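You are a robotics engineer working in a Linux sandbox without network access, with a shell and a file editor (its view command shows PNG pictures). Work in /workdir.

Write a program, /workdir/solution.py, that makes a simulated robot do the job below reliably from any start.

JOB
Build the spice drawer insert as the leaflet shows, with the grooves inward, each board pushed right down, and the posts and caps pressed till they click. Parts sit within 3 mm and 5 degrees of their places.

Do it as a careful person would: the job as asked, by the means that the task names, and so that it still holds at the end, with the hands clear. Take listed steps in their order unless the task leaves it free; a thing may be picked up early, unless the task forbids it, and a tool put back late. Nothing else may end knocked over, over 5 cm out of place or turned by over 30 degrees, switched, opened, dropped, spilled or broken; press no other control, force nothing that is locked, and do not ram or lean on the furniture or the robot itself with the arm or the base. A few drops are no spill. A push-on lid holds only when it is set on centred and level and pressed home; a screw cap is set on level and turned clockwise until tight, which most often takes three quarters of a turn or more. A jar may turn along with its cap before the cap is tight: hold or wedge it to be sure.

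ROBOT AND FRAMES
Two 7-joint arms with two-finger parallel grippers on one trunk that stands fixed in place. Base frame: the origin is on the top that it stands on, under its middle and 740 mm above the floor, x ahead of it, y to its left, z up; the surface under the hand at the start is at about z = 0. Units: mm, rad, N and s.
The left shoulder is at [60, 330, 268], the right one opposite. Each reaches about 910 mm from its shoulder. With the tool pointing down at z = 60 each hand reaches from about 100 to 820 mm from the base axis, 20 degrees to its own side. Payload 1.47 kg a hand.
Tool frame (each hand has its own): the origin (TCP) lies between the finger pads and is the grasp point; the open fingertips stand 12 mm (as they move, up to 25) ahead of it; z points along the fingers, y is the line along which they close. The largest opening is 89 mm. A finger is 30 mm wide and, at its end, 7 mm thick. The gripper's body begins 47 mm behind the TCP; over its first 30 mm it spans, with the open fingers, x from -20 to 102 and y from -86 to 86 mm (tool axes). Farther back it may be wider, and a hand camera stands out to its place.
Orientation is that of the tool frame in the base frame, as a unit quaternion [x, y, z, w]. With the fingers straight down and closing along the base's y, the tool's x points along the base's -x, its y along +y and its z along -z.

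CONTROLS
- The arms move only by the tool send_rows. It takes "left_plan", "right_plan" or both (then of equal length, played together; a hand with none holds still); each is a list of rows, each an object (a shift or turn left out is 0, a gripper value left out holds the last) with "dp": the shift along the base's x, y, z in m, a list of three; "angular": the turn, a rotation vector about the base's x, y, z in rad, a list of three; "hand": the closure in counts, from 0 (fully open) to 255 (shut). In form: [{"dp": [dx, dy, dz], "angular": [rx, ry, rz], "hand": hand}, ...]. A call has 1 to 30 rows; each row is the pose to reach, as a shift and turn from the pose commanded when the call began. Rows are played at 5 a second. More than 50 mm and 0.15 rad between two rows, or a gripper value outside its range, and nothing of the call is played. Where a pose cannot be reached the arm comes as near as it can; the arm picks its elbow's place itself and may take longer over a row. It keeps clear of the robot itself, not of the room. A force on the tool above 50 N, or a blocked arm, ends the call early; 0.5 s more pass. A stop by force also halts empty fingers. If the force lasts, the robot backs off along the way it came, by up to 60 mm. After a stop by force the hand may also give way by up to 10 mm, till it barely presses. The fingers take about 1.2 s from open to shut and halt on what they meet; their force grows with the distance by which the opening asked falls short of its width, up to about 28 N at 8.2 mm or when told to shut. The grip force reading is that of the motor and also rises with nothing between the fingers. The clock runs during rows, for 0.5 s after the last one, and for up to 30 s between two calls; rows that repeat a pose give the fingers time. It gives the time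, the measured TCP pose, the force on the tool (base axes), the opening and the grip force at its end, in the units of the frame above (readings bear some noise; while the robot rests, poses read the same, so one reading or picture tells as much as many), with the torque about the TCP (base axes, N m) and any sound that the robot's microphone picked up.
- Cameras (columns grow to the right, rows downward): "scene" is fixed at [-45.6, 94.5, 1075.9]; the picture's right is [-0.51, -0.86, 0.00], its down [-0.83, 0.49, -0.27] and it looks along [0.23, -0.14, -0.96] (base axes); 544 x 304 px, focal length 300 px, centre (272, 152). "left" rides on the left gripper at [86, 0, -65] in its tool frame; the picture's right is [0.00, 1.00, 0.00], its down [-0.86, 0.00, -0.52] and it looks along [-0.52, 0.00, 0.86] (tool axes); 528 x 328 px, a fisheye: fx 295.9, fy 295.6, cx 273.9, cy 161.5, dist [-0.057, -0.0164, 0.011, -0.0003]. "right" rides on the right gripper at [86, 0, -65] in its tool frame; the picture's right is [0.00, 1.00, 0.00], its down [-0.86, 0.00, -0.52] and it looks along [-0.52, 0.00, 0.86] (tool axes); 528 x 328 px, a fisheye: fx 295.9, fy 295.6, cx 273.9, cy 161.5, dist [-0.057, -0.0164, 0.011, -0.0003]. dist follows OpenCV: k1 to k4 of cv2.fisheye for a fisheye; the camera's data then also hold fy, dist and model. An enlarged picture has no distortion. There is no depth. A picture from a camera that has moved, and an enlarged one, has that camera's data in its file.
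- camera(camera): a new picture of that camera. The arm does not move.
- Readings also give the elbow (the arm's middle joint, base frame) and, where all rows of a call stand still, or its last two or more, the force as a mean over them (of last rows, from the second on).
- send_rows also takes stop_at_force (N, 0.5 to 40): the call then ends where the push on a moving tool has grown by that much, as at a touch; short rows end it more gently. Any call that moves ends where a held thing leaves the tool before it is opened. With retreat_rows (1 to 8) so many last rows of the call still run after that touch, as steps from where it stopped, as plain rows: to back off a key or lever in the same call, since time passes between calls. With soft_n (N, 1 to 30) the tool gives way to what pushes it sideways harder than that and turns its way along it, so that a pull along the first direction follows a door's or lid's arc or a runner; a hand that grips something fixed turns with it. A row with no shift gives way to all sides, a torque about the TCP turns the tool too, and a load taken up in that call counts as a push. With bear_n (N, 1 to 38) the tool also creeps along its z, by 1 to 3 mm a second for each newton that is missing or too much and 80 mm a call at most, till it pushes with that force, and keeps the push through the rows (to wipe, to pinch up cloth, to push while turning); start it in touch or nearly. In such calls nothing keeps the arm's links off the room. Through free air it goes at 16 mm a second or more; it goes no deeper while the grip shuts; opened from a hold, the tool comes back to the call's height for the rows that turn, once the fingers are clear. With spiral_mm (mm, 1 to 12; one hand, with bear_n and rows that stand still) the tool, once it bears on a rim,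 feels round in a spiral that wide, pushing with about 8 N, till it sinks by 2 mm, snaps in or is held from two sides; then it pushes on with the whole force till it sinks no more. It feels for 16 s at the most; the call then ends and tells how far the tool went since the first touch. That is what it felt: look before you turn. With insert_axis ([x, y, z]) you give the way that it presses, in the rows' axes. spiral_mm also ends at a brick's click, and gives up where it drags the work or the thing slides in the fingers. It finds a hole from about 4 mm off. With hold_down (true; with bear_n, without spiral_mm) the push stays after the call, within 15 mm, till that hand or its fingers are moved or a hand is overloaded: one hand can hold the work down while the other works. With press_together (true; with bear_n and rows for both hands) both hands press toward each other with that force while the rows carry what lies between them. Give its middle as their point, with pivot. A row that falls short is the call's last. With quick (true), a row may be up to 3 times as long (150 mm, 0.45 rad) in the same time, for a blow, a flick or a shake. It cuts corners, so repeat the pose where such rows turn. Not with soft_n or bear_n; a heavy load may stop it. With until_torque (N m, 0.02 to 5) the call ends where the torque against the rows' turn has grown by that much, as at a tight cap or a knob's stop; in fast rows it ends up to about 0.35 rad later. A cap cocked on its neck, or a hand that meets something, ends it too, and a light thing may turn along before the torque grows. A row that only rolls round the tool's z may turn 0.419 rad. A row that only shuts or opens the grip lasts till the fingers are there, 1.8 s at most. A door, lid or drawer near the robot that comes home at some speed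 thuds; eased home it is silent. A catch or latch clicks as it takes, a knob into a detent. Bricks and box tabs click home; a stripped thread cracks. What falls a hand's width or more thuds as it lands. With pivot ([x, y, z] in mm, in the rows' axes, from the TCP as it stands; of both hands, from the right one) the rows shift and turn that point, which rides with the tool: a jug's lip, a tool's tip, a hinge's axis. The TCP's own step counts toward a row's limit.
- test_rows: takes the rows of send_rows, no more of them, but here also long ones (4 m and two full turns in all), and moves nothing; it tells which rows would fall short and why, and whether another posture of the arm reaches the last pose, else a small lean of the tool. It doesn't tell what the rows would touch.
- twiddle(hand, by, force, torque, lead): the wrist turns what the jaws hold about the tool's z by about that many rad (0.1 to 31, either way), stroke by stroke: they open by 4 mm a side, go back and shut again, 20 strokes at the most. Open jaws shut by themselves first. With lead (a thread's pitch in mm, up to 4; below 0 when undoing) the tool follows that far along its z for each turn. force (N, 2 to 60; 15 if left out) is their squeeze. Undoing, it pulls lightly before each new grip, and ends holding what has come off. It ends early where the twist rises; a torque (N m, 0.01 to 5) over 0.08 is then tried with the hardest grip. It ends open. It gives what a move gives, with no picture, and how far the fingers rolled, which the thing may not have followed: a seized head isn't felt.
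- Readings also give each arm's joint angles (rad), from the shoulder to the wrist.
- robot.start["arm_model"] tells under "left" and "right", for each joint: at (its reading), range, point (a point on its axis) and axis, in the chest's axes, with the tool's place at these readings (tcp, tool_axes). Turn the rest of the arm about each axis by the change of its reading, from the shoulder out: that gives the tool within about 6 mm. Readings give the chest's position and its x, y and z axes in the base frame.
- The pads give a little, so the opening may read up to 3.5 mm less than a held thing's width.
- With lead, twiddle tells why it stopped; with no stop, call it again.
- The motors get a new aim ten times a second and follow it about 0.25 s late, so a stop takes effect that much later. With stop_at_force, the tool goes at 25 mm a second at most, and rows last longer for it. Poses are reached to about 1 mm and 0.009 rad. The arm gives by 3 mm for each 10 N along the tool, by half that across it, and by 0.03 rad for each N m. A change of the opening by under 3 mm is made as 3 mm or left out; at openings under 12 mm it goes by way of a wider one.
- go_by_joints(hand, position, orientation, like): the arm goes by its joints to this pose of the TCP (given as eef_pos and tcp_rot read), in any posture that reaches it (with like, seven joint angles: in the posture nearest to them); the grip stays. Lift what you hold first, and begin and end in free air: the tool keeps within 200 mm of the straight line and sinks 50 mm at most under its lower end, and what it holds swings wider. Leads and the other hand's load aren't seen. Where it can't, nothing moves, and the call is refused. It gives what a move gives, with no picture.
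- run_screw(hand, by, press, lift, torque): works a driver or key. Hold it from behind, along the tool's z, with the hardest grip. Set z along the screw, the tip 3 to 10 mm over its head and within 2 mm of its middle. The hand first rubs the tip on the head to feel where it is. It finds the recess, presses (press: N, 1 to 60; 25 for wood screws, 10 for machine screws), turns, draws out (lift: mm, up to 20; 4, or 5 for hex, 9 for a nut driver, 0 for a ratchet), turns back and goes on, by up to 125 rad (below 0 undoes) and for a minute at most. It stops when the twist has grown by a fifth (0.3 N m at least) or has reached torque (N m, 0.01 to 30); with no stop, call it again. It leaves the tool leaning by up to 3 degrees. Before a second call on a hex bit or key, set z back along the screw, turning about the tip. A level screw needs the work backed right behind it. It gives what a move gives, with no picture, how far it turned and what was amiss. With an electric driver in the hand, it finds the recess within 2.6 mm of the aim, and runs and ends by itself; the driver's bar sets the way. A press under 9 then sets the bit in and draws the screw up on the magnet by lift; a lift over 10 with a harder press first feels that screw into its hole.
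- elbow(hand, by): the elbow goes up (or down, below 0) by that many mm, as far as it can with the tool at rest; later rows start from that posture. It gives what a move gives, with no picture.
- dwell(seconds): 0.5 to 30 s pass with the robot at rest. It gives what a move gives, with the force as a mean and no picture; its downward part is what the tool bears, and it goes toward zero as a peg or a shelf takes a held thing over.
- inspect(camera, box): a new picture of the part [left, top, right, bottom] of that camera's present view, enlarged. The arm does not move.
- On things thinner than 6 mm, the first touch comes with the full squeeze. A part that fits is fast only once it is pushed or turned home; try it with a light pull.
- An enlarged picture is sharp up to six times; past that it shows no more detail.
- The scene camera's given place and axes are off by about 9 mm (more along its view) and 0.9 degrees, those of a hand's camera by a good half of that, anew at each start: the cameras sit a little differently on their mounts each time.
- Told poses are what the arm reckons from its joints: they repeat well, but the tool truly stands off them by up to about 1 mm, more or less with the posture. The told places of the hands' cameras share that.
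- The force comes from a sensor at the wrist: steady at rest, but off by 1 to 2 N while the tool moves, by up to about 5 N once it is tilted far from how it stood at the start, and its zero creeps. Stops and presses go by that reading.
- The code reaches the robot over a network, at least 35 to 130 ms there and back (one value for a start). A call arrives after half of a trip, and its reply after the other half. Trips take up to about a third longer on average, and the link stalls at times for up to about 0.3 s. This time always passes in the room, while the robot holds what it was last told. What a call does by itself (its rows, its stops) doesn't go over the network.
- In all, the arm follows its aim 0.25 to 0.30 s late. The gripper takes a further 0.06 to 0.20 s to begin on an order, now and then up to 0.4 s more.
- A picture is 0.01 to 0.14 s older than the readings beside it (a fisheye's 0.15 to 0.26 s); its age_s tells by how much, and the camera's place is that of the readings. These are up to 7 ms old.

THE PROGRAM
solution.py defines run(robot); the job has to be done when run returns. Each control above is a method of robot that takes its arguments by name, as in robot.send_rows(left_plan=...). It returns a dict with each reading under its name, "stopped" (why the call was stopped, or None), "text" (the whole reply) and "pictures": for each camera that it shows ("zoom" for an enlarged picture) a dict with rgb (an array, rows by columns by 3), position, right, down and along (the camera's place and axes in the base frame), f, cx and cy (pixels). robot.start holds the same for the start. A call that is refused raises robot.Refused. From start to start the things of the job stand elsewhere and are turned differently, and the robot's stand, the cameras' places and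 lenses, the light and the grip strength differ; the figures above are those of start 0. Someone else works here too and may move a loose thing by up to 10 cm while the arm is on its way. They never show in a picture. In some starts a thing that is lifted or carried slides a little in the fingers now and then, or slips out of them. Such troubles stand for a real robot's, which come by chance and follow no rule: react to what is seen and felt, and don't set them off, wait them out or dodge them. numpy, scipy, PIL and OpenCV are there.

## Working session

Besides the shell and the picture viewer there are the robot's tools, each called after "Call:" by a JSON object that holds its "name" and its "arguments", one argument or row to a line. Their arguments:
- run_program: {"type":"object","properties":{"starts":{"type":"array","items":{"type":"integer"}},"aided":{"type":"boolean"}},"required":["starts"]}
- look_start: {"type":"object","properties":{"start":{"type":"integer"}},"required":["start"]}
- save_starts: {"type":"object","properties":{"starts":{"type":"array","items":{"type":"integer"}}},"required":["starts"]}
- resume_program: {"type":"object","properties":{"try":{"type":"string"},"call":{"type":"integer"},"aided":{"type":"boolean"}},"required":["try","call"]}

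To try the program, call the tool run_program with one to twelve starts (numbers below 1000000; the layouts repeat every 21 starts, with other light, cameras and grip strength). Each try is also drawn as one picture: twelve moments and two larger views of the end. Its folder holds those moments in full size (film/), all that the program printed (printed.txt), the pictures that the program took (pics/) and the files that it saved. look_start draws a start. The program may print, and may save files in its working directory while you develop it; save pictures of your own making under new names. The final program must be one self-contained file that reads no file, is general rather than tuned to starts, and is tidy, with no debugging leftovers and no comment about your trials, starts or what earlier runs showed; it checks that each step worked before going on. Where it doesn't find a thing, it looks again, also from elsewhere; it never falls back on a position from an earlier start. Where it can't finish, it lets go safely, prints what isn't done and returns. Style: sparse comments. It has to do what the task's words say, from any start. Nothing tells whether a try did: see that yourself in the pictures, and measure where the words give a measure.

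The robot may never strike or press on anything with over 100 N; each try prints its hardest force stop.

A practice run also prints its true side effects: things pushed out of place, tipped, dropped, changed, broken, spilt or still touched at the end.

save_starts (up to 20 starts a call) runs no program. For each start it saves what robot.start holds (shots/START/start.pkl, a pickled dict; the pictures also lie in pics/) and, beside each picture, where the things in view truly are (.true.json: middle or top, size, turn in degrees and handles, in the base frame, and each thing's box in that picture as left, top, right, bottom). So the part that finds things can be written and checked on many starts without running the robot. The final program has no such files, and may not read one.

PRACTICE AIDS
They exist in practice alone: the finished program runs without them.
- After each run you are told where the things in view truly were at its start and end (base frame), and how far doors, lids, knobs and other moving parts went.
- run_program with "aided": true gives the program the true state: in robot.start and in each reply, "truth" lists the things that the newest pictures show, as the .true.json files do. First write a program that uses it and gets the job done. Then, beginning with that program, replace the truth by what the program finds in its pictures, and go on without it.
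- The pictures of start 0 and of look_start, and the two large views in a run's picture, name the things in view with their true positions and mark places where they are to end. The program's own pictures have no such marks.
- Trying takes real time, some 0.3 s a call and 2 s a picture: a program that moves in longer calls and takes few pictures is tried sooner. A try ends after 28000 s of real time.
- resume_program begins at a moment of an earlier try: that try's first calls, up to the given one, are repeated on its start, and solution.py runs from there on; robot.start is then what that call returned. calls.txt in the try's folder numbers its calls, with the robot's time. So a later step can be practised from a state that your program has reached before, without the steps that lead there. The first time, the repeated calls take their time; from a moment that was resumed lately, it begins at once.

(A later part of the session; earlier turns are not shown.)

```bash
cd /workdir && sed -n 420,840p src/f_job.py
```

```text
    def pick(self, kind, targets):
        """Lifts a part of the kind so that it can be brought to one of the targets; gives the arm."""
        if self.busy():
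            return self.busy()
        for _ in range(8):
            arm, thing, grasp = self.choose(kind, targets)
            T, mark = thing.pose @ grasp.pose, self.mark(arm, grasp)
            yaw, lean, _ = wrist_angles(T)
            self.tried[mark] += 1
            if kind is not LYING or lean > 0 or not self.visit(arm, view_pose(thing.pose[:3, 3], 190, yaw, 10), self.relief()):
                self.above(arm, T, 70 if isinstance(kind, Small) else 105, OPEN, grasp.opening)
            expected, seen = thing.pose, self.examine(arm, thing)
            if seen is None:
                self.loose.remove(thing)
                raise Lost(f'a {kind.name} is not where it was')
            thing.pose, T = seen, seen @ grasp.pose
            if not near(seen, expected, 8, 12):
                self.tried[mark] -= 1
            elif self.approach(arm, T, grasp.opening, None, self.relief()):
                break
        else:
            raise Lost(f'a {kind.name} does not show clearly')
        arm.open_to(grasp.opening)
        if not near(arm.aim, T, 120, 15):
            self.go(arm, moved(T, dz=HOVER))
        self.loose.remove(thing)
        self.grasp(arm, thing, grasp)
        self.tried[mark] -= 1
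        arm.follow([moved(arm.aim, dz=30)], 8)
        return arm

    def grasp(self, arm, thing, grasp, **options):
        """Goes down on the thing and shuts the fingers on it."""
        T = thing.pose @ grasp.pose
        arm.follow([moved(T, dz=42)])
        arm.follow([T], 5, stop_at_force=6)
        if not near(arm.pose, T, 3, 2):
            raise Lost(f'the fingers met something on the way to a {thing.kind.name}')
        pose = frame((inv(arm.pose) @ T)[:3, 3]) @ inv(grasp.pose)
        arm.shut(**options)
        log('grip', thing.kind.name, round(grasp.width, 1), arm.width, (inv(arm.pose) @ T)[:3, 3], arm.force)
        if not -4.5 - grasp.slack < arm.width - grasp.width < 1.5 + grasp.slack:
            raise Lost(f'the fingers did not close on a {thing.kind.name}')
        arm.load = Thing(thing.kind, moved(pose, dy=-pose[1, 3]))

    def touch(self, arm, points, depth):
        """Sets the shut fingertips on one of the points, or up to a depth below it; gives the pose that just meets it."""
        tips = [(k + abs(lean) / 4, frame(p, wrist(yaw, lean)), None)
                for k, p in enumerate(points) for yaw in range(0, 360, 15) for lean in (0, 10, -10, 20, -20)]
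        tip = self.hover(arm, tips, frame((0, 0, -TIP - 8)), 0, 35, 0).part
        arm.shut()
        goal = tip @ frame((0, 0, -TIP))
        goal = moved(goal, dz=tip[2, 3] - apply(goal, skin(finger_boxes(0), 1000))[:, 2].min())
        self.lower(arm, moved(goal, dz=-depth), 4)
        return goal

    def drag(self, thing):
        """Pulls a part under the shut fingertips to where a hand can take it more easily; False if there is no such way."""
        kind, relief, P = thing.kind, self.relief(but=thing), skin(thing.boxes(), 6) + (0, 0, 2)

        def cost(heading, length):
            shift = rot('z', heading) @ (length, 0, 0)
            blocked = [(relief.depths(P + t * shift, 2) > 0).mean() for t in (0, 0.4, 0.7, 1)]
            if max(blocked) > blocked[0] + 0.02 or self.tried['drag', heading]:
                return np.inf
            poses = [(0, moved(thing.pose, *shift) @ turn, None) for turn in kind.turns[::3]]
            ease = min((choice.cost + grasp.cost for arm, grasp in itertools.product(self.arms, kind.grasps[::1 + len(kind.grasps) // 50])
                        for choice in self.ranked(arm, relief, poses, grasp.pose, grasp.opening)), default=30)
            return ease - min(self.room(thing.pose[:3, 3] + shift, relief), 150) / 10 + length / 30

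        best, heading, length = min((cost(*way), *way) for way in itertools.product(range(0, 360, 30), (25, 55)))
        log('drag', kind.name, thing.pose[:3, 3], best, heading, length)
        if best == np.inf or self.tried['drag'] > 3:
            return False
        self.tried.update(['drag', ('drag', heading)])
        middle, half = thing.boxes()[0]
        points = apply(middle, np.outer((0, 0.5, -0.5), (half[0], 0, 0)))
        points[:, 2] += self.relief().depths(points, 2)
        for arm in sorted(self.arms, key=lambda arm: abs(norm(points[0] - arm.shoulder) - 480)):
            try:
                self.touch(arm, points, 10)
            except Trouble:
                self.withdraw()
                continue
            shift = rot('z', heading) @ (length, 0, 0)
            arm.send([arm.aim] * 2, bear_n=8)
            with contextlib.suppress(Short):
                arm.follow([moved(arm.aim, *shift)], 4, bear_n=8)
            arm.rise(50)
            thing.pose = moved(thing.pose, *shift)
            return True
        return False

    @staticmethod
    def room(point, relief):
        """How far the point is from all that rises above a finger's reach, with low things counting as farther off."""
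        P = grid(around(frame(point), 150), 6.0, point[2]).reshape(-1, 3)
        heights = relief.depths(P, 2)
        return np.min(norm(P - point) * (1 + 60 / heights.clip(1)), where=heights > 3, initial=150)

    def hover(self, arm, targets, grip, opening, height, hand=None):
        """Takes the hand to a height above the target that suits best, and gives that choice."""
        relief = self.relief()
        self.park(self.arms[arm is self.left])
        for _ in range(2):
            for choice in self.ranked(arm, relief, targets, grip, opening)[:16]:
                if self.approach(arm, choice.tool, opening, arm.load, relief):
                    self.above(arm, choice.tool, height, hand, hand)
                    arm.clicked = False
                    return choice
            self.home(arm)
        raise Trouble(f'the {arm.name} hand cannot get to its place')

    def bring(self, arm, targets, height):
        return self.hover(arm, targets, inv(arm.load.pose), arm.width + 9, height).tag

    def seats(self, kind, seat):
        return [(0, self.base @ seat @ turn, seat @ turn) for turn in kind.turns]

    def spots(self, kind, near_to, count, cork=True):
        """Free places for a part, each in twelve turns: on the cork or on the table, whichever is wished for first."""
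        relief, body = self.relief(), skin(posed(kind.rest, kind.body), 8)
        body = np.concatenate([body + (x, y, 2) for x, y in rect(18, 18)] + [body + (0, 0, 2)])
        inner = [self.base @ flat(x, y) for y in (0, 45, -45) for x in (0, 50, -50, 85, -85)]
        outer = sorted((flat(x, y) for x in range(180, 520, 40) for y in range(-660, 330, 40)), key=lambda T: norm(gap(T, near_to)[0]))
        poses = (T @ flat(0, 0, yaw) for T in (inner + outer if cork else outer + inner) for yaw in range(0, 360, 30))
        free = (T @ kind.rest for T in poses if relief.depth(apply(T, body * (1, 1, 0) + (0, 0, 2)), 2) < 0)
        return list(itertools.islice(free, count))

    def places(self, kind, near_to):
        """Targets for setting a part down as it is."""
        spots = self.spots(kind, near_to, 72, cork=isinstance(kind, Small))
        return [(k / 12, T, resting(kind, T)) for k, T in enumerate(spots)]

    def align(self, arm, seat, height):
        """Brings the load to a height above its seat, going by what the camera shows; gives the tool's final goal."""
        for _ in range(3):
            view, load = arm.look(), arm.load
            if not self.track(arm, view):
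                raise Lost('the base is not where it was')
            if load.kind in BOARDS:
                T, share = fit([view], load.kind.held, view.tool @ load.pose, LEVEL, (3, 1.5, 0.8, 0.5))
                log('in hand', *gap(load.pose, inv(view.tool) @ T) * np.array([[1], [1000]]), round(share, 2), data=(load.kind.name, load.pose))
                if share > 0.6:
                    load.pose = inv(view.tool) @ T
            load.doubt = 1
            goal = self.base @ seat @ inv(load.pose)
            d, w = gap(arm.pose, moved(goal, dz=height))
            log('align', d, 1000 * w)
            if np.abs(d).max() > 3:
                arm.follow([at_height(goal, arm.aim[2, 3])], 15)
                if arm.follow([moved(goal, dz=height)], 5, stop_at_force=3):
                    raise Trouble(f'a {load.kind.name} met something above its seat')
                continue
            step = np.r_[d, w] * (np.abs(np.r_[d, w]) > (0.75, 0.75, 3, 0.007, 0.007, 0.0055))
            if not step.any():
                break
            arm.send([nudged(arm.aim, step)])
        return moved(arm.aim, dz=goal[2, 3] - arm.pose[2, 3])

    def lower(self, arm, goal, force):
        """Goes down toward the goal until something resists; gives the height that is left."""
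        arm.follow([moved(goal, dz=-2)], 5, stop_at_force=force)
        log('lower', round(arm.pose[2, 3] - goal[2, 3], 1), arm.force, arm.torque, arm.clicked)
        return arm.pose[2, 3] - goal[2, 3]

    def sink(self, arm, goal):
        """Lowers a post or a cap to its catch, rubbing it round in growing circles while it rests on the rim."""
        kind = arm.load.kind
        for radius, start in itertools.product((1.2, 2.2, 3.4, 4.6), (0, 180)):
            height = self.lower(arm, goal, 5)
            if height < kind.rim - 3.5 or arm.clicked:
                return
            if height > kind.rim + 3:
                break
            goal = at_height(arm.aim, goal[2, 3]) if radius + start == 1.2 else goal
            middle = at_height(goal, arm.pose[2, 3] - 3)
            arm.send([middle] + [moved(middle, *(rot('z', start + a) @ (radius, 0, 0))) for a in range(0, 361, 30)] + [middle])
            log('rub', radius, round(middle[2, 3] + 3 - arm.pose[2, 3], 1), arm.force)
        raise Trouble(f'a {kind.name} did not go in')

    def yielded(self, arm, dz):
        """Moves up or down a little, giving way to the side so that what is pressed stays upright."""
        side = np.clip(arm.force[:2] / 2.5, -1.2, 1.2) * (np.abs(arm.force[:2]) > 2)
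        arm.send([moved(arm.aim, *side, dz)])

    def press(self, arm, force, lowest):
        """Presses down in steps, up to the force or a click."""
        for _ in range(20):
            if arm.clicked or arm.force[2] > force - 2 or arm.pose[2, 3] < lowest:
                break
            self.yielded(arm, -np.clip((force - arm.force[2]) / 8, 1.2, 2.2))
            log('press', round(arm.pose[2, 3], 1), arm.force, arm.clicked)

    def release(self, arm, height=70):
        arm.load = None
        for _ in range(3):
            if arm.force[2] > 8:
                self.yielded(arm, (arm.force[2] - 3) / 5)
        arm.open_to(min(arm.width + 9.5, OPEN))
        arm.rise(height)

    def put_down(self, arm, targets=None):
        """Sets the load down on one of the targets, or as it is on a free place close by."""
        kind = arm.load.kind
        choice = self.hover(arm, targets or self.places(kind, arm.pose), inv(arm.load.pose), arm.width + 9, 45)
        if self.lower(arm, moved(choice.tool, dz=-10), 2.5) > 50:
            raise Trouble(f'a {kind.name} met something on its way down')
        if not isinstance(kind, Small):
            self.press(arm, 10, choice.tool[2, 3] - 12)
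        if isinstance(kind, Fallen) and kind.inverted:
            self.release(arm, 12)
            arm.follow([moved(arm.aim, *(35 * arm.aim[:3, 1] + (0, 0, 12)))], 5, hand=40)
            raise Lost(f'a {kind.name} that was upside down has been laid flat')
        self.loose.append(choice.tag)
        self.release(arm)

    def hand_over(self, giver):
        """Turns a board that is held by its edges upright in the air, where the other hand takes it by its faces."""
        taker, board, held = self.arms[giver is self.left], giver.load.kind.board, giver.load.pose @ giver.load.kind.straight
        point = np.array([390, -230 * giver.side, 220])
        out = np.degrees(np.arctan2(*(point - giver.shoulder)[1::-1]))
        self.go(giver, max((frame(point, wrist(out - roll, 0, roll)) for roll in (90, -90)), key=lambda T: (T @ held)[2, 2]))
        thing = astray(board, giver.pose @ held)
        grasps = [Grasp(abs(x) / 30, pinch((x, 0, board.height - 10), yaw, 0), board.width, 28, 1)
                  for x in np.arange(-70, 71, 10) for yaw in (0, 180) if norm(apply(thing.pose, (x, 0, 0))[:2] - point[:2]) > 58]
        try:
            giver.parked = True
            grasp = self.hover(taker, [(g.cost, thing.pose @ g.pose, g) for g in grasps], np.eye(4), 28, 110, 28).tag
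        finally:
            giver.parked = False
        self.grasp(taker, thing, grasp, soft_n=4)
        giver.load = None
        giver.open_to(giver.width + 20)
        giver.follow([giver.aim @ frame((0, 0, -100))], 14)
        return taker

    def recover(self, kind):
        """Takes up a board that lies astray and sets it down upright, or at least flat in the open."""
        arm = self.busy() or self.pick(kind, self.places(kind, self.base))
        if kind.flat and kind.square and arm.width > kind.board.height - 5 and self.tried['hand over'] < 3:
            self.tried['hand over'] += 1
            arm = self.hand_over(arm)
        self.put_down(arm)

    def stand_post(self):
        """Lifts a lying post and stands it on the base's cork, or lays it there if the hand cannot turn it up."""
        targets = [(k / 50, T @ LYING.upright, Thing(STANDING, T)) for k, T in enumerate(self.spots(STANDING, self.base, 36))]
        targets += [(20, T, Thing(LYING, T)) for T in self.spots(LYING, self.base, 12)]
        self.put_down(self.pick(LYING, targets), targets)

    def level(self, arm):
        """Rests a board on a flat place, which levels it in the fingers and tells how far it has slid down in them."""
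        spots = self.spots(arm.load.kind, arm.pose, 72)
        choice = self.hover(arm, [(k / 12, T, None) for k, T in enumerate(spots)], inv(arm.load.pose), arm.width + 9, 45)
        self.lower(arm, moved(choice.tool, dz=-6), 7)
        self.press(arm, 12, choice.tool[2, 3] - 8)
        if arm.force[2] < 5:
            raise Trouble('a board did not come to rest')
        T = arm.pose @ arm.load.pose
        log('levelled', round(T[2, 3] - choice.part[2, 3], 1))
        arm.load = Thing(arm.load.kind, inv(arm.pose) @ flat(T[0, 3], T[1, 3], yaw_of(T), choice.part[2, 3]))
        arm.rise(20)

    def fit_board(self, kind, seat):
        arm = self.pick(kind, self.seats(kind, seat))
        if arm.load.doubt:
            self.level(arm)
        seat = self.bring(arm, self.seats(kind, seat), 95)
        goal = self.align(arm, seat, 70)
        goal = Entry(arm, goal).run()
        heights = [RIM]
        while heights[-1] > 1.5 and (len(heights) < 3 or heights[-3] - heights[-1] > 2):
            heights.append(self.lower(arm, at_height(arm.aim, goal[2, 3]) if heights[1:] else goal, 8))
        self.press(arm, 14, goal[2, 3] - 4)
        height = arm.pose[2, 3] - goal[2, 3]
        if height > 18:
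            raise Trouble(f'a {kind.name} stuck on its way down')
        self.fitted.append(Thing(kind, seat, doubt=abs(height) > 1.2 or arm.force[2] < 8))
        self.release(arm)

    def fit_small(self, kind, seat):
        """Presses a post into its socket, or a cap onto its post."""
        arm = self.busy()
        if arm and arm.load.doubt:
            self.put_down(arm)
        for _ in range(4):
            if kind is STANDING and not any(thing and thing.kind is kind for thing in self.loose + [arm.load for arm in self.arms]):
                self.stand_post()
        arm = self.pick(kind, self.seats(kind, seat))
        seat = self.bring(arm, self.seats(kind, seat), kind.rim + 45)
        goal = self.align(arm, seat, kind.rim + 4)
        self.sink(arm, goal)
        self.press(arm, 40, goal[2, 3] - kind.give)
        if not arm.clicked and arm.force[2] < 5:
            raise Lost(f'a {kind.name} found no seat')
        self.fitted.append(Thing(kind, seat, doubt=3))
        self.release(arm)
        self.fitted[-1].doubt *= not arm.clicked

    def press_home(self, thing):
        """Presses a part that may not be home with the shut fingertips, which also feel how high it stands."""
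        arm, T, board = self.right, self.base @ thing.pose, thing.kind in BOARDS
        top = apply(T, skin(thing.kind.body, 1000))[:, 2].max()
        goal = self.touch(arm, [(T[0, 3], T[1, 3], top)], 0)
        self.press(arm, 22 if board else 47, goal[2, 3] - 4)
        height, force = arm.pose[2, 3] - goal[2, 3], arm.force[2]
        log('home', thing.kind.name, round(height, 1), force, arm.clicked)
        arm.rise(60)
        if height < -3:
            self.fitted.remove(thing)
            raise Lost(f'a {thing.kind.name} is not on its seat')
        if not arm.clicked and (height > 2.5 or force < (18 if board else 42)):
            raise Trouble(f'a {thing.kind.name} is not home')
        thing.doubt = 0 if arm.clicked else thing.doubt - 1

    def make_room(self):
        """Slides the base a little where a corner lies too close to the arm's column."""
        arm, relief = self.right, Relief(self.ground, [b for thing in self.loose for b in thing.boxes()])
        rim = skin([box((-150, -110, 6), (150, 110, 6))], 5)
        rim = rim[~within(np.eye(4), rim, 149, 109)]

        def worth(T):
            room = norm(apply(T, np.c_[SOCKETS, np.zeros(4)])[:, :2] - arm.shoulder[:2]).min()
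            return min(room, 150) - 0.1 * norm(gap(self.base, T)[0]) - 0.3 * abs(wrap(yaw_of(T) - yaw_of(self.base)))

        poses = [moved(self.base @ flat(0, 0, yaw), dx, dy) for yaw in range(-18, 19, 3)
                 for dx in range(-36, 37, 4) for dy in range(-36, 37, 4) if np.hypot(dx, dy) <= 36]
        for T in sorted(poses, key=worth, reverse=True):
            if worth(T) < worth(self.base) + 10:
                return
            if relief.depth(apply(T, rim), 6) < 0 and relief.depth(apply(T, rim * (1, 1, 2)), 12) < 0 and all(
                    relief.depth(apply(blend(self.base, T, t), rim), 2) < 0 for t in (0.5, 0.75)):
                break
        log('slide', round(worth(self.base)), round(worth(T)), gap(self.base, T))
        hands = [frame(self.base[:3, 3] + (0, 0, tip_reach(OPEN)), wrist(yaw)) for yaw in range(-180, 180, 30)]
        relief = self.relief()
        hand = min(hands, key=lambda H: sum(arm.strain(Q) + relief.crowding(arm.points(moved(Q, dz=3), OPEN)) for Q in (H, T @ inv(self.base) @ H)))
        self.go(arm, moved(hand, dz=12), OPEN)
        self.lower(arm, moved(hand, dz=-3), 3)
        arm.send([arm.aim] * 3, bear_n=20)
        arm.follow([T @ inv(self.base) @ arm.aim], 4, 0.03, bear_n=20)
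        self.base = self.settled = T
        arm.follow([moved(arm.aim, dz=30)], 8)
        self.find_base(self.tour(arm, [view_pose(T[:3, 3], 330, -100, 24)]))
        log('slid', gap(T, self.base), round(worth(self.base)))

    def withdraw(self):
        """Lifts the hands out of whatever they were doing, the empty one first."""
        for arm in sorted(self.arms, key=lambda arm: arm.load is not None):
            if not arm.parked:
                if not arm.load:
                    arm.open_to(min(arm.width + 10, OPEN))
                arm.rise(np.clip((170 if arm.load else 330) - arm.aim[2, 3], 5, 90))

    def persist(self, action):
        """Does the action, and after a setback looks round as need be and does it again."""
        lost = False
        for k, turn in enumerate(TURNS):
            try:
                if k:
                    self.withdraw()
                if lost:
                    self.take_stock(turn)
                if k % 4 == 0 < k and self.busy():
                    self.put_down(self.busy())
                return action(turn)
            except Trouble as why:
                print('setback:', why)
                log('SETBACK', why)
                trouble, lost = why, isinstance(why, Lost) and self.ready
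        raise trouble

    def step(self):
        if self.fitted and self.fitted[-1].doubt:
            return self.press_home(self.fitted[-1])
        for thing in [self.busy().load] if self.busy() else self.loose[:]:
            if isinstance(thing.kind, Fallen):
                with contextlib.suppress(Stuck):
                    return self.recover(thing.kind)
        if len(self.fitted) < 8 and not self.busy() and not near(self.base, self.settled, 15, 5):
            self.settled = self.base
            self.make_room()
        kind, seat = STEPS[len(self.fitted)]
        (self.fit_board if kind in BOARDS else self.fit_small)(kind, seat)
        self.tried.clear()

    def undone(self):
        return STEPS[sum(not thing.doubt for thing in self.fitted):]

    def build(self):
        if not self.ready:
            self.wake()
            self.persist(self.get_to_know)
        self.ready = True
        for _ in range(4 * len(STEPS)):
            if self.undone():
                self.persist(lambda _: self.step())

    def finish(self):
        """Sets down what is still held, takes the hands away and says what is left to do."""
        for action in (self.withdraw, lambda: self.busy() and self.put_down(self.busy()),
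                       lambda: self.park(self.left), lambda: self.park(self.right)):
            with contextlib.suppress(Trouble):
                action()
        left = collections.Counter(kind.name for kind, _ in self.undone())
        print('not fitted: ' + ', '.join(f'{n} x {name}' for name, n in left.items()) if left else 'the insert is built')


def run(robot):
    job = Job(robot)
    try:
        job.build()
    except Trouble as why:
        print('gave up:', why)
        log('TROUBLE', why)
    job.finish()
```

```bash
cd /workdir && cat src/c_parts.py src/e_room.py
```

```text
# ---------------------------------------------------------------- the parts

LEVEL = (0, 1, 5)
SOCKETS = np.array([(135, 95), (-135, 95), (-135, -95), (135, -95)], float)
BASE_TOP = 12.0
BASE_BODY = [box((-150, -110, -BASE_TOP), (150, 110, 0)), box((-128, -88, -1), (128, 88, 0))]

BASE_EDGES = Outline('bright').loop(rect(150, 110), 0, 5, trim=2).loop(rect(128, 88), 0.3, 5, -1, trim=2)
for corner in SOCKETS:
    BASE_EDGES.loop(rect(6.4, 6.4, *corner), 0, 2.2, -1, trim=2)

Grasp = collections.namedtuple('Grasp', 'cost pose width opening slack', defaults=[0])


def spot_base(view):
    found = scan(view, 'pale', (-60, 700, -560, 200), 5.0, BASE_TOP, [rect(150, 110)], [rect(168, 128)], range(0, 180, 3), 100)
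    return found[0][1] if found and found[0][0] > 0.45 else None


def pinch(point, yaw, lean):
    """The tool pose that has the middle of the pads at the point."""
    R = wrist(yaw, lean)
    return frame(point - 12 * R[:, 2], R)


def low_pinch(x, yaw, lean, tip=TIP):
    """The tool pose that takes a low thing at x with the pads' ends, just clear of what it lies on."""
    R = wrist(yaw, lean)
    T = frame((x, 0, 0) - R @ (-9 * np.clip(lean / 30, -1, 1), 0, tip - 7), R)
    return moved(T, dz=1.5 - apply(T, (-16 * np.sign(lean), 0, tip))[2])


class Thing:
    def __init__(self, kind, pose, doubt=0):
        self.kind, self.pose, self.doubt = kind, pose, doubt

    def boxes(self, T=np.eye(4)):
        return posed(T @ self.pose, self.kind.body)


class Board:
    """A kind of board. Its frame lies in the middle of the top edge, with x along it and y out of the grooved face."""
    hands = dict(left=4, right=0)

    def __init__(self, name, length, thick, height, holds, grooves=(), slots=(), slotted=1):
        self.name, self.length, self.width, self.height = name, length, thick, height
        self.grooves, self.slots, self.slotted = grooves, slots, slotted
        a, b = length / 2, thick / 2
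        self.body = [box((-a, -b, -height), (a, b, 0))]
        self.rest = frame((0, 0, height))
        self.turns = [flat(0, 0, yaw) for yaw in ((0,) if grooves else (0, 180))]
        self.grasps = [Grasp(cost + abs(lean) / 5, flat(0, 0, yaw) @ pinch((-x, 0, -10), 0, lean), thick, thick + 16)
                       for cost, x in holds for lean in (0, 15, -15, 30) for yaw in ((0, 180) if grooves else (0,))]
        self.map = 'bright' if grooves else 'timber'
        self.plain = Outline(self.map).loop(rect(a, b), 0, 4, trim=1, skip=(1, 3)).loop(rect(a, b), 0, 0.5, trim=1, skip=(0, 2))
        self.edges = Outline(self.map)
        ends = [-a] + [x + s * 4.2 for x in slots for s in (-1, 1) if slotted > 0] + [a]
        for x0, x1 in zip(ends[::2], ends[1::2]):
            top = rect((x1 - x0) / 2, b, (x0 + x1) / 2)
            self.edges.loop(top, 0, 0.6, trim=1, skip=(0, 2)).loop(top, 0, 2.5, trim=1, skip=(1, 2, 3) if grooves else (1, 3))
        if grooves:
            ends = [-a] + [x + s * 4.2 for x in grooves for s in (-1, 1)] + [a]
            for x0, x1 in zip(ends[::2], ends[1::2]):
                self.edges.line((x0, b, 0), (x1, b, 0), (0, -1, 0), 2.5, 1)
            for x in grooves:
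                self.edges.loop(rect(4.2, 1.5, x, b - 1.5), 0, 0.4, -1, trim=0.7, skip=(2,))
        self.held = copy.copy(self.edges)
        self.held.kind = 'colour'

    def steps(self, view, T, shifts, margin):
        """How much the top's colour changes at either end, for each shift along the board; nan where an end is hidden."""
        x = np.add.outer(shifts, np.outer((1, -1), self.length / 2 + np.array([-6 - margin, -3 - margin, -margin, margin, 14, 18])))
        P = apply(T, x[..., None] * (1, 0, 0))
        colours = view.sample(view['colour'], view.px(P))
        steps = norm(colours[:, :, 3:] - np.median(colours[:, :, :3], 2, keepdims=True)).min(2)
        return np.where(view.shows(P, 3).all(2), steps, np.nan)

    def spot(self, view, strip):
        """The pose of a board whose top is that strip, or None."""
        line = grid((-70, 70, 0, 1), 4.0, 0.0)
        if (view.mean('redness', apply(strip, line)) < 0.37) != bool(self.grooves):
            return None
        shifts = np.arange(60 - self.length / 2, self.length / 2 - 60)
        steps = gaussian_filter1d(np.nan_to_num(self.steps(view, strip, shifts, 2.0).min(1)), 1.5)
        return self.measure(view, strip @ frame((shifts[steps.argmax()], 0, 0)), 0.83) if steps.max() > 0.1 else None

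    def measure(self, view, T, least=0.6):
        """The pose of the upright board, turned so that its grooves fit, or None."""
        T, _ = fit([view], self.plain if self.grooves else self.edges, T, LEVEL, (4, 2, 1.2))
        if self.grooves:
            notches = 0.0
            for x, s in itertools.product(self.grooves, (1, -1)):
                notch = grid((x - 1.5, x + 1.6, s * 2.7 - 0.5, s * 2.7 + 0.6), 0.5, 0.0)
                before, at, after = (view.mean('bright', apply(T, notch + (dx, 0, 0))) for dx in (-9, 0, 9))
                notches += s * np.nan_to_num(before + after - 2 * at)
            if abs(notches) < 0.5:
                return None
            T = T @ flat(0, 0, 0 if notches > 0 else 180)
        T, share = fit([view], self.edges, T, LEVEL, (2.5, 1.5, 1))
        steps = self.steps(view, T, [0], 3.5)
        return T if share > least and (steps > 0.12).any() and not (steps < 0.12).any() else None


LONG_SIDE = Board('long side', 256, 8, 55, ((0, 0), (2, 25), (2, -40)), grooves=(-67.5, 0, 67.5))
SHORT_SIDE = Board('short side', 176, 8, 55, ((0, 12), (2, 35), (3, -20)), grooves=(-31.7, 31.7))
LONG_DIVIDER = Board('long divider', 266, 5, 50, ((0, 0), (2, 25)), slots=(-67.5, 0, 67.5))
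SHORT_DIVIDER = Board('short divider', 186, 5, 50, ((0, 8), (2, 0)), slots=(-31.7, 31.7), slotted=-1)
BOARDS = LONG_SIDE, SHORT_SIDE, LONG_DIVIDER, SHORT_DIVIDER


def spot_strips(view, area, known):
    """Frames on long narrow strips of wood at the height of a board's top, other than the known boxes."""
    P = grid(area, 2.0, 52.0)
    image = view.sample(view['timber'], view.px(P))
    image = cv2.morphologyEx(cv2.GaussianBlur(image, (0, 0), 0.7), cv2.MORPH_TOPHAT, np.ones((7, 7)))
    free = cv2.erode((view.shows(P) & ~hidden(view.eye, P, known, 2)).astype(np.uint8), np.ones((5, 5)))
    image = np.sqrt(image) * free * view.sample(view['wood'], view.px(P))
    size, peaks, strips = int(norm(image.shape)), [], []
    for yaw in range(180):
        M = cv2.getRotationMatrix2D((image.shape[1] / 2, image.shape[0] / 2), yaw, 1)
        M[:, 2] += (size - np.array(image.shape[::-1])) / 2
        scores, back = cv2.blur(cv2.warpAffine(image, M, (size, size)), (81, 3)), cv2.invertAffineTransform(M)
        peaks += [(scores[v, u], yaw, *(P[0, 0, :2] + 2 * back @ (u, v, 1))) for v, u in enumerate(scores.argmax(1)) if scores[v, u] > 0.2]
    for _, yaw, x, y in sorted(peaks, reverse=True):
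        if len(strips) < 12 and not any(within(T, (x, y, 0), 130, 14) for T in strips):
            strips.append(flat(x, y, yaw, 52))
    return strips


def spot_boards(view, area, base, known, kinds):
    """The upright boards within the area."""
    found = []
    for strip, kind in itertools.product(spot_strips(view, area, known), kinds):
        z = kind.height + base[2, 3] * within(base, strip[:3, 3], 150, 110)
        T = kind.spot(view, moved(strip, *((strip[:3, 3] - view.eye) * (z - 52) / (52 - view.eye[2]))))
        if T is not None:
            found.append(Thing(kind, T))
    return found


class Small:
    """A post or a cap in one of its attitudes. Its frame lies under its middle, on what it rests on."""
    hands, rest = dict(left=3, right=0), np.eye(4)

    def spot(self, view, area, floor=0.0, count=6, res=2.0, yaws=None):
        found = scan(view, self.map, area, res, floor + self.top, self.cores, self.rims, yaws or self.yaws, self.apart, count)
        return [(score, at_height(T, floor)) for score, T in found if score > self.least]

    def corners(self, T, grow):
        return apply(T, skin([(B, half + grow) for B, half in self.body], 100))


class Standing(Small):
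    """A post on its tenon."""
    name, map, width, top, apart, least = 'post', 'metal', 22, 67, 25, 0.45
    body = [box((-11, -11, 11), (11, 11, 67)), box((-6, -6, 0), (6, 6, 11)), box((-4, -4, 67), (4, 4, 75))]
    cores = [rect(4, 4)] + [rect(2.5, 2.5, x, y) for x in (8, -8) for y in (8, -8)]
    rims = [rect(2, 13, x, 0) for x in (16, -16)] + [rect(13, 2, 0, y) for y in (16, -16)]
    yaws, rim, give = range(0, 90, 10), 11, 8
    turns = [flat(0, 0, yaw) for yaw in range(0, 360, 90)]
    grasps = [Grasp(abs(lean) / 12, pinch((0, 0, 50), 0, lean), 22, 38) for lean in (0, 15, -15, 30, -30, 45)]
    edges = Outline('steel')
    for x, y in rect(7.85, 7.85):
        edges.loop(rect(2.9, 2.9, x, y), 67, 0.5, trim=1)

    def measure(self, view, T):
        T, _ = fit([view], self.edges, T, LEVEL, (2.5, 1.5, 1), posed(T, self.body[2:]))
        Q, share = fit([view], self.edges, T, (0, 1, 2, 5), (1, 1), posed(T, self.body[2:]))
        return None if share < 0.6 else Q if near(T, Q, 4, 3) else T


class Lying(Small):
    """A post on its side, with x toward its stud."""
    name, map, width, top, apart, least = 'post', 'metal', 22, 20, 30, 0.6
    body = [box((-26, -11, 0), (29, 11, 22)), box((-37, -6, 5), (37, 6, 17))]
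    cores = [rect(14, 10, x) for x in (-14, 14)]
    rims = [rect(30, 3, 0, y) for y in (22, -22)] + [rect(3, 14, x, 0) for x in (47, -47)]
    yaws = range(0, 180, 10)
    turns, hands = [np.eye(4)], dict(left=0.5, right=0)
    upright = frame((11, 0, 37), rot('y', -90))
    grasps = [Grasp(cost + extra, low_pinch(12, yaw, lean), 22, opening) for extra, opening in ((0, 42), (2, 32))
              for cost, yaw, lean in ((0, 180, -30), (1, 180, -22), (3, 180, -14), (1, 0, 52), (2, 0, 60), (2, 0, 45))]
    grasps += [Grasp(abs(lean) / 12 + extra, low_pinch(0, yaw, lean), 22, opening) for extra, opening in ((1, 42), (3, 32))
               for yaw, lean in ((0, 0), (180, 0), (0, 25), (180, 25), (180, 50), (180, 60), (0, -15), (0, -30))]
    grasps += [Grasp(6 + abs(lean) / 12, low_pinch(0, yaw, lean, tip_reach(75)), 75, 87)
               for yaw in (90, -90) for lean in (0, 15, -15, 30, -30, -36, 45, 55, 62)]
    edges = Outline('steel').loop(rect(5.5, 5.6, -31.5), 16.8, 0.5, trim=1, skip=(1,))
    for y in (7.85, -7.85):
        edges.loop(rect(27.4, 2.9, 1.5, y), 22, 0.5, trim=1, skip=(0, 2))
        edges.line((-25, np.sign(y) * 10.75, 22), (28, np.sign(y) * 10.75, 22), (0, -np.sign(y), 0), 2.5)

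    def spot(self, view, *args):
        tenon = grid((-36, -29.9, -5, 5.1), 1.0, 14.0)
        return [(score, max((T, T @ flat(0, 0, 180)), key=lambda Q: np.nan_to_num(view.mean('steel', apply(Q, tenon)))))
                for score, T in super().spot(view, *args)]

    def measure(self, view, T):
        rails = [box((-24.5, -9, 0), (27.5, 9, 20))]
        fits = [fit([view], self.edges, Q, LEVEL, (4, 2.5, 1.5, 0.8, 0.6), posed(Q, rails)) for Q in (T, T @ flat(0, 0, 180))]
        (_, worse), (T, share) = sorted(fits, key=lambda f: f[1])
        return T if share > max(0.6, worse + 0.08) else None


class Cap(Small):
    name, map, width, top, apart, least = 'cap', 'black', 27, 11, 25, 0.5
    body = [box((-13, -13, 0), (13, 13, 15))]
    cores, rims, yaws, rim, give = [disc(11)], [disc(22)], (0,), 8, 3
    turns = [flat(0, 0, yaw) for yaw in range(0, 360, 15)]
    grasps = [Grasp(abs(lean) / 12 + extra, low_pinch(0, 0, lean), 27, opening)
              for extra, opening in ((0, 43), (2, 35)) for lean in (0, 15, -15, 30, -30, 45)]
    shape = np.concatenate([np.c_[disc(r, 48), np.full(48, z)] for r, z in ((13.5, 0), (13.5, 11), (10.5, 15))])

    def measure(self, view, T):
        T, share = fit([view], silhouette('shade', self.shape, apply(inv(T), view.eye)), T, (0, 1), (4, 2.5, 1.5, 0.8))
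        return T if share > 0.6 else None


STANDING, LYING, CAP = Standing(), Lying(), Cap()


# ---------------------------------------------------------------- room to move

ROOM = (-320, 960, -1000, 800)
TABLE = (-70, 650, -770, 405)
POLE, WALL, TALL = (-15, 0), -790.0, 900.0
MARGINS = (2, 6, 12)


def floor_map(views, kind, P):
    """The highest value that any of the views shows at each point, and which points show at all."""
    values = np.array([np.where(view.shows(P, 3), view.sample(view[kind], view.px(P)), -1) for view in views]).max(0)
    return np.maximum(values, 0).astype(np.float32), values >= 0


def spot_leaflet(views, base):
    """The frame in the middle of the foot of the leaflet's stand, with x pointing behind it, or None."""
    T = None
    for res, yaws in ((6.0, np.arange(-60, 61, 4)), (3.0, np.arange(-3, 3.5, 0.75))):
        P = grid((0, 800, -800, 440) if T is None else around(T, 260), res, 2.0)
        table, seen = floor_map(views, 'table', P)
        seen &= ~within(base, P, 156, 116) & (np.abs(P[..., 0] - 300) < 350)
        cores = [rect(res, 70, res, y) for y in (-140, 0, 140)] + [rect(25, 200, 25)]
        rims = [rect(1.5 * res, 210, -1.5 * res)] + [rect(20, res, 20, s * (210 + res)) for s in (1, -1)]
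        found = match(1 - table, seen, P, cores, rims, yaws + (0 if T is None else yaw_of(T)), 50)
        if not found:
            return T
        T = found[0][1]
    return T


def ground_heights(arms, views=(), base=None):
    """Heights of the wall, the robot's feet and, as far as the views show them, the racks and the leaflet's stand."""
    P = grid(ROOM, 2.0, 0.0)
    heights = np.zeros(P.shape[:2], np.float32)
    if views:
        Q = grid(TABLE, 4.0, 5.0) + (1, 1, 0)
        racks = (floor_map(views, 'table', Q)[0] < 0.5) & (floor_map(views, 'wood', Q)[0] > 0.5) & ~within(base, Q, 156, 116)
        racks = cv2.morphologyEx(racks.repeat(2, 0).repeat(2, 1).astype(np.uint8), cv2.MORPH_OPEN, np.ones((3, 3)))
        heights[(TABLE[2] - ROOM[2]) // 2:, (TABLE[0] - ROOM[0]) // 2:][:racks.shape[0], :racks.shape[1]] = 20 * racks
        leaflet = spot_leaflet(views, base)
        if leaflet is not None:
            under = within(leaflet @ frame((97, 0, 0)), P, 99, 214)
            heights[under] = np.clip(12 + 1.75 * apply(inv(leaflet), P[under])[:, 0], 10, 268)
    for arm in arms:
        heights[norm(P[..., :2] - arm.shoulder[:2]) < 63] = 180
    heights[norm(P[..., :2] - POLE) < 52] = 90
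    heights[(norm(P[..., :2] - POLE) < 24) | (P[..., 1] < WALL)] = TALL
    return heights


class Relief:
    """The heights of all that stands on the table, widened by each of the margins."""

    def __init__(self, ground, boxes):
        tops, level = np.zeros_like(ground), [np.abs(T[2, :3]).max() > 0.999 for T, _ in boxes]
        for P in sorted((skin([b], 1000) for b in itertools.compress(boxes, level)), key=lambda P: P[:, 2].max()):
            hull = cv2.convexHull(np.round(8 * (P[:, :2] - ROOM[::2])).astype(np.int32))
            cv2.fillConvexPoly(tops, hull, P[:, 2].max(), shift=4)
        for P in (skin([b], 1.4) for b, is_level in zip(boxes, level) if not is_level):
            np.maximum.at(tops, self.cells(P, tops), P[:, 2])
        heights = np.maximum(ground, tops)
        self.maps = {m: cv2.dilate(heights, cv2.getStructuringElement(cv2.MORPH_ELLIPSE, (m + 1, m + 1))) for m in MARGINS}

    @staticmethod
    def cells(P, heights):
        return tuple(np.clip(np.round((P[:, 1::-1] - ROOM[2::-2]) / 2).astype(int), 0, np.array(heights.shape) - 1).T)

    def depths(self, P, margin):
        """How far each point would have to rise to be clear."""
        return self.maps[margin][self.cells(P, self.maps[margin])] - P[:, 2]

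    def depth(self, P, margin):
        return float(self.depths(P, margin).max())

    def crowding(self, P):
        """A cost for how tight the place of the points is; infinite where they don't fit."""
        return next((cost for margin, cost in zip(MARGINS[::-1], (0, 0.5, 3)) if self.depth(P, margin) < -0.5), np.inf)

    def over(self, poses, points):
        """The poses, raised so that the points of each pass over all that lies between, or None."""
        depths = np.array([[self.depth(P, margin) for margin in (12, 2)] for P in points])
        depths[:2] *= depths[:2] < (np.inf, 300)
        z = [T[2, 3] for T in poses] + np.maximum(np.where(depths[:, 0] < 300, *depths.T) + 15, 0)
        z = np.maximum(z, np.maximum(np.r_[z[1:], 0], np.r_[0, z[:-1]]) - 10)
        z = np.minimum(np.maximum.accumulate(z), np.maximum.accumulate(z[::-1])[::-1])
        return [at_height(T, height) for T, height in zip(poses, z)] + poses[-1:] if z.max() < 480 else None
```

```bash
cd /workdir && cat src/d_arm.py; cat exp/devwrap.py; cat exp/x_drop.py exp/x_quick.py
```

```text
# ---------------------------------------------------------------- arms

class Arm:
    """One arm: keeps track of the commanded pose and turns paths into rows."""

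    def __init__(self, robot, name):
        self.robot, self.name = robot, name
        self.side = 1 if name == 'left' else -1
        self.shoulder = np.add(robot.start['chest position'], robot.start['arm_model'][name]['point'][0])
        self.camera = Camera()
        self.offset, self.looks = np.zeros(6), 0
        self.load, self.parked, self.clicked = None, False, False
        self.read(robot.start)
        self.aim = self.pose

    def read(self, reply):
        key = self.name + '_'
        self.reading = frame(reply[key + 'eef_pos'], Rotation.from_quat(reply[key + 'tcp_rot']).as_matrix())
        self.pose = nudged(self.reading, self.offset)
        self.force = np.array(reply[key + 'ft_force'], float)
        self.torque = np.array(reply[key + 'wrist_torque'], float)
        self.width = float(reply[key + 'grip_width'])
        self.joints = np.array(reply[key + 'joint angles'], float)
        self.elbow = np.array(reply[key + 'elbow'], float)
        snap, pop = (reply['text'].partition('heard')[2].rfind(sound) for sound in ('snap', 'pop'))
        self.clicked = self.clicked if snap == pop else snap > pop
        self.resting = False

    def rows(self, poses, hand=None):
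        rows = []
        for T in poses:
            d, w = gap(self.aim, T)
            rows.append({'dp': (d / 1000).tolist(), 'angular': w.tolist()})
            if hand is not None:
                rows[-1]['hand'] = round(float(np.clip((88.7 - hand) / 0.3495, 0, 255)))
        return {self.name + '_plan': rows}

    def send(self, poses, hand=None, **options):
        """Plays one call; returns whether it ended at a touch that was asked for."""
        try:
            reply = self.robot.send_rows(**self.rows(poses, hand), **options)
        except self.robot.Refused as why:
            raise Trouble(f'a move was refused: {why}') from None
        self.read(reply)
        stop = reply['stopped'] or ''
        short = 'out of reach' in reply['text']
        self.aim = self.pose if stop or short or options.keys() & {'bear_n', 'soft_n'} else poses[-1]
        if self.load and ('left the tool' in stop or self.width < self.load.kind.width / 3):
            name, self.load = self.load.kind.name, None
            raise Lost(f'a {name} slipped out of the fingers')
        if 'left the tool' in stop:
            return self.follow(poses[-1:], 14, hand=hand)
        if short:
            raise Short(f'the {self.name} arm fell short')
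        if stop and 'as much as was asked' not in stop:
            raise Trouble(stop)
        return bool(stop)

    def follow(self, path, step=36.0, turn=0.14, hand=None, **options):
        """Moves along straight lines through the poses; True where a touch ended it."""
        poses = fill([self.aim] + list(path), step, turn) or [self.aim]
        for chunk in np.array_split(np.arange(len(poses)), -(-len(poses) // 22)):
            if self.send([poses[k] for k in chunk], hand, **options):
                return True
        d, w = gap(self.aim, self.pose)
        if norm(self.force) < 3:
            self.aim = blend(self.aim, self.pose, 1.0 if norm(d) > 2.5 or norm(w) > 0.02 else 0.25)
        return False

    def reaches(self, path, hand=None):
        """True if the arm can follow the path, False if it cannot take its last pose at all, else None."""
        try:
            text = self.robot.test_rows(**self.rows(path, hand))['text']
        except self.robot.Refused:
            return None
        return True if 'every row is in reach' in text else False if 'no clear posture' in text else None

    def points(self, T, opening):
        """Points on the hand and on the ring where the forearm may end: on the shoulder's side, unless the tool leans far."""
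        inward = np.cross(np.cross((0, 0, 1), apply(T, (0, 0, -247)) - self.shoulder), T[:3, 2]) @ T[:3, :3]
        ring = RING[(RING[:, :2] @ inward[:2] > -10 * norm(inward)) | (RING @ T[2, :3] < 247 * -T[2, 2] - 75)]
        return apply(T, np.r_[hand_points(round(opening)), ring])

    def rise(self, height):
        with contextlib.suppress(Short):
            self.follow([moved(self.aim, dz=height)], 14)

    def open_to(self, width):
        self.send([self.aim], hand=width)

    def shut(self, **options):
        self.send([self.aim] * (8 if options else 1), hand=-1, **options)

    def jump(self, T, like):
        """Goes by the joints to a pose in free air, in the posture nearest to the given one."""
        try:
            reply = self.robot.go_by_joints(hand=self.name, position=T[:3, 3].tolist(), like=list(like),
                                            orientation=Rotation.from_matrix(T[:3, :3]).as_quat().tolist())
        except self.robot.Refused:
            return False
        self.read(reply)
        self.aim = self.pose
        return not reply['stopped']

    def rest(self):
        if not self.resting:
            self.read(self.robot.dwell(seconds=0.5))
            self.resting = True

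    def look(self):
        """A picture at rest; it also ties the arm's readings to the frame in which the cameras are told."""
        self.rest()
        view = View(self.robot.camera(camera=self.name)['pictures'][self.name], self.camera, self.width)
        self.looks += 1
        change = (np.concatenate(gap(self.reading, view.tool)) - self.offset) / min(self.looks, 6)
        self.offset = self.offset + change
        self.pose, self.aim = view.tool, nudged(self.aim, change)
        return view

    def zoom(self, view, P, margin=8):
        """An enlarged picture of the part of the view that holds the points, or None."""
        uv = view.px(P)
        uv = uv[view.inside(uv, -margin)]
        if not len(uv):
            return None
        half = min(max(np.ptp(uv, axis=0).max() / 2 + margin, 36), 160)
        mid = np.clip((uv.min(0) + uv.max(0)) / 2, half, view.size - 1 - half)
        reply = self.robot.inspect(camera=self.name, box=[int(v) for v in (*(mid - half), *(mid + half))])
        return View(reply['pictures']['zoom'], self.camera, self.width)

    def bearing(self, T):
        """How far the wrist is turned from where the camera faces the shoulder, which is the end of its range."""
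        x, y = T[:2, 3] - self.shoulder[:2]
        return (wrist_angles(T)[0] - np.degrees(np.arctan2(y, x))) % 360

    def swing(self, A, B, delay=0.0):
        """Poses from A to B that keep off the arm's column and turn the wrist the way that its range allows.

        The delay is the share of the way, at each end, on which the tool doesn't turn.
        """
        angles, turn = wrist_angles(A), wrist_angles(B) - wrist_angles(A)
        (x0, y0), (x1, y1) = A[:2, 3] - self.shoulder[:2], B[:2, 3] - self.shoulder[:2]
        turn[0] = self.bearing(B) - self.bearing(A) + wrap(np.degrees(np.arctan2(y1, x1) - np.arctan2(y0, x0)))
        n = int(max(np.abs(turn).max() / 7 / (1 - 2 * delay), norm(B[:3, 3] - A[:3, 3]) / 30)) + 1
        poses = []
        for t in np.arange(1, n) / n:
            s = np.clip((t - delay) / (1 - 2 * delay), 0, 1)
            T = frame(blend(A, B, t)[:3, 3], wrist(*(angles + s * turn)))
            poses.append(self.outward(T, min(250, self.radius(A) + 10 * n * t, self.radius(B) + 10 * n * (1 - t))))
        return [A] + poses + [B]

    def radius(self, T):
        """How far the nearer of fingertips and wrist is from the column."""
        return norm(apply(T, ((0, 0, TIP), (0, 0, -247)))[:, :2] - self.shoulder[:2]).min()

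    def outward(self, T, radius):
        out = apply(T, (0, 0, -100))[:2] - self.shoulder[:2]
        return moved(T, *(out / norm(out) * max(0, radius - self.radius(T))))

    def strain(self, T):
        """A cost for how awkward the pose is; infinite where it is plainly out of reach."""
        out = apply(T, (0, 0, -247)) - self.shoulder
        twisted = abs(self.bearing(T) - 180)
        if norm(out) > 725 or norm(out[:2]) < 130 or twisted > 168:
            return np.inf
        return 0.5 * (twisted / 90) ** 3 + max(0, norm(out) - 620) / 25 + max(0, 260 - norm(out[:2])) / 40

    def wound(self):
        return bool((np.abs(self.joints[:5:2]) > (2.4, 1.75, 1.75)).any())

    def lift_elbow(self):
        if self.elbow[2] < 400:
            self.read(self.robot.elbow(hand=self.name, by=300))




# ---- dev wrapper
import pickle as _pk, time as _tm
np.set_printoptions(precision=2, suppress=True, linewidth=220, legacy='1.25')
class _Rec:
    def __init__(s, robot):
        s._r=robot; s.start=robot.start; s.Refused=robot.Refused; s._f=open('calls.pkl','wb'); s._n=0; s._t=0
        s._log=open('log.txt','w'); s._d=open('data.pkl','wb'); s._truth=None
        _pk.dump(('start',{},s._pack(robot.start)),s._f)
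    def _pack(s,r):
        r=dict(r); r['pictures']={k:dict(p,rgb=cv2.imencode('.png',p['rgb'])[1]) for k,p in (r.get('pictures') or {}).items()}
        return r
    def __getattr__(s,name):
        fn=getattr(s._r,name)
        def call(**kw):
            s._n+=1
            try: r=fn(**kw)
            except s.Refused as e:
                _pk.dump((name,kw,str(e)),s._f); s._f.flush(); log('refused',name,e); raise
            s._t=r.get('t',s._t); s._truth=r.get('truth') or s._truth
            if r.get('stopped') and 'as much as was asked' not in r['stopped']: log('STOP',r['stopped'])
            for l in r['text'].split('\n'):
                if name!='test_rows' and ('heard' in l or 'leant' in l or 'out of reach' in l): log('   ',l)
            _pk.dump((name,kw,s._pack(r)),s._f); s._f.flush()
            return r
        return call
def log(*a,data=None):
    print(REC._n,'%.0fs'%REC._t,*a,file=REC._log,flush=True)
    if data is not None: _pk.dump((REC._n,a[0],data,{k:(c.mount.copy(),c.table) for k,c in _CAMS.items()}),REC._d); REC._d.flush()
_CAMS={}
_init=Arm.__init__
def _arm_init(self,robot,name): _init(self,robot,name); _CAMS[name]=self.camera
Arm.__init__=_arm_init
_run=run
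def run(robot):
    global REC
    REC=_Rec(robot); t=_tm.time(); c=_tm.process_time()
    try: _run(REC)
    finally: log('real %.0f s, cpu %.0f s'%(_tm.time()-t,_tm.process_time()-c))
import base64 as _b64, zlib as _zl
_KINDS=[STANDING,LYING,CAP,*BOARDS]
def _things(l): return [(-1-BOARDS.index(t.kind.board),t.pose@t.kind.body[0][0]@inv(t.kind.board.body[0][0])) if isinstance(t.kind,Fallen) else (_KINDS.index(t.kind),t.pose) for t in l]
def _thing(k,T): return astray(BOARDS[-1-k],T) if k<0 else Thing(_KINDS[k],T)
def _state(job):
    return dict(n=REC._n,settled=job.settled,base=job.base,ground=job.ground,loose=_things(job.loose),fitted=_things(job.fitted),
        arms=[dict(camera=dict(a.camera.__dict__),**{k:getattr(a,k) for k in ('offset','looks','aim','parked','pose','shoulder')}) for a in job.arms])
_step=Job.step
def _ck(self,*a):
    if not any(x.load for x in self.arms) and len(self.fitted)<len(STEPS):
        open('ck_%d.txt'%REC._n,'wb').write(_b64.b64encode(_zl.compress(_pk.dumps(_state(self)))))
    if len(self.fitted)<len(STEPS): log('STEP',len(self.fitted),STEPS[len(self.fitted)][0].name)
    return _step(self,*a)
Job.step=_ck
if 'RESUME' in globals():
    def _prep(self):
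        s=_pk.loads(_zl.decompress(_b64.b64decode(RESUME))); REC._n=s['n']
        self.base,self.ground=s['base'],s['ground']; self.settled=s.get('settled',s['base'])
        self.loose=[_thing(k,T) for k,T in s['loose']]; self.fitted=[Thing(_KINDS[k],T) for k,T in s['fitted']]
        for a,d in zip(self.arms,s['arms']): a.camera.__dict__.update(d.pop('camera')); a.__dict__.update(d)
        _pk.dump(('skip',s['n'],None),REC._f)
    _build=Job.build
    def _b(self): _prep(self); self.ready=True; _build(self)
    Job.build=_b
    _init2=Arm.__init__
    def _arm_init2(self,robot,name):
        robot.start.setdefault('arm_model',{k:{'point':[[0,0,0]]} for k in ('left','right')}); robot.start.setdefault('chest position',[0,0,0])
        _init2(self,robot,name)
    Arm.__init__=_arm_init2
_look=Arm.look
def _look2(arm):
    v=_look(arm); tr=REC._truth
    if arm.load and tr:
        T=v.tool@arm.load.pose; k=arm.load.kind; c=apply(T@k.body[0][0],(0,0,0))
        t=min(tr,key=lambda t:norm(np.array(t['centre'])-c)); d=np.array(t['centre'])-c
        if norm(d)<40: log('held',k.name,np.round(d@v.tool[:3,:3]).astype(int),'yaw',round(wrap(t['yaw']-yaw_of(T),90)),'tilt',t['tilt'])
    return v
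Arm.look=_look2


# ---- harness: let go of parts on purpose
_follow=Arm.follow
DROP={'armed':False,'left':0,'p':0,'ps':0}
def _follow2(arm,path,step=36.0,turn=0.14,hand=None,**o):
    if arm.load and not o and DROP['left']>0 and not isinstance(arm.load.kind,Fallen):
        long=step==36.0 and len(path)>3
        p=(DROP['ps'] if isinstance(arm.load.kind,Small) else DROP['p'])*(1 if long else 0.2)
        if (DROP['armed'] and long) or RNG.random()<p:
            DROP['armed']=False; DROP['left']-=1
            poses=fill([arm.aim]+list(path),step,turn) or [arm.aim]; k=max(1,int(RNG.uniform(0,1)*len(poses)))
            name=arm.load.kind.name; arm.load=None
            if k>20: _follow(arm,poses[:k-20],step,turn); poses=poses[k-20:]; k=20
            rows=arm.rows(poses[:k+3]+[poses[:k+3][-1]])
            for r in rows[arm.name+'_plan'][max(0,k-1):]: r['hand']=round((88.7-min(arm.width+22,88))/0.3495)
            arm.read(arm.robot.send_rows(**rows)); arm.aim=arm.pose
            log('DROPPED',name,k,len(poses),arm.pose[:3,3])
            raise Lost(f'a {name} was let go')
    return _follow(arm,path,step,turn,hand,**o)
Arm.follow=_follow2
_init0=Job.__init__
def _init1(job,robot):
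    global RNG
    _init0(job,robot)
    RNG=np.random.default_rng(int(abs(job.left.pose[0,3]*1000+job.right.pose[1,3]*10))+SEED)
Job.__init__=_init1
SEED=0
def _build(job):
    job.wake(); job.persist(job.get_to_know); job.ready=True; DROP['left']=9
    for k in RNG.choice([4,6,8,10],3,replace=False):
        kind,seat=STEPS[k]; log('TEST',kind.name)
        def go(_):
            if DROP['armed']:
                arm=job.pick(kind,job.seats(kind,seat)); job.bring(arm,job.seats(kind,seat),95)
            for thing in [job.busy().load] if job.busy() else job.loose[:]:
                if isinstance(thing.kind,Fallen): log('RECOVER',thing.kind.flat,thing.kind.square,thing.kind.inverted); job.recover(thing.kind); return False
            return True
        DROP['armed']=True
        for _ in range(5):
            if job.persist(go): break
        def back(_):
            arm=job.pick(kind,job.seats(kind,seat)); log('AGAIN',kind.name); arm.look(); job.put_down(arm)
        job.persist(back)
Job.build=_build
```

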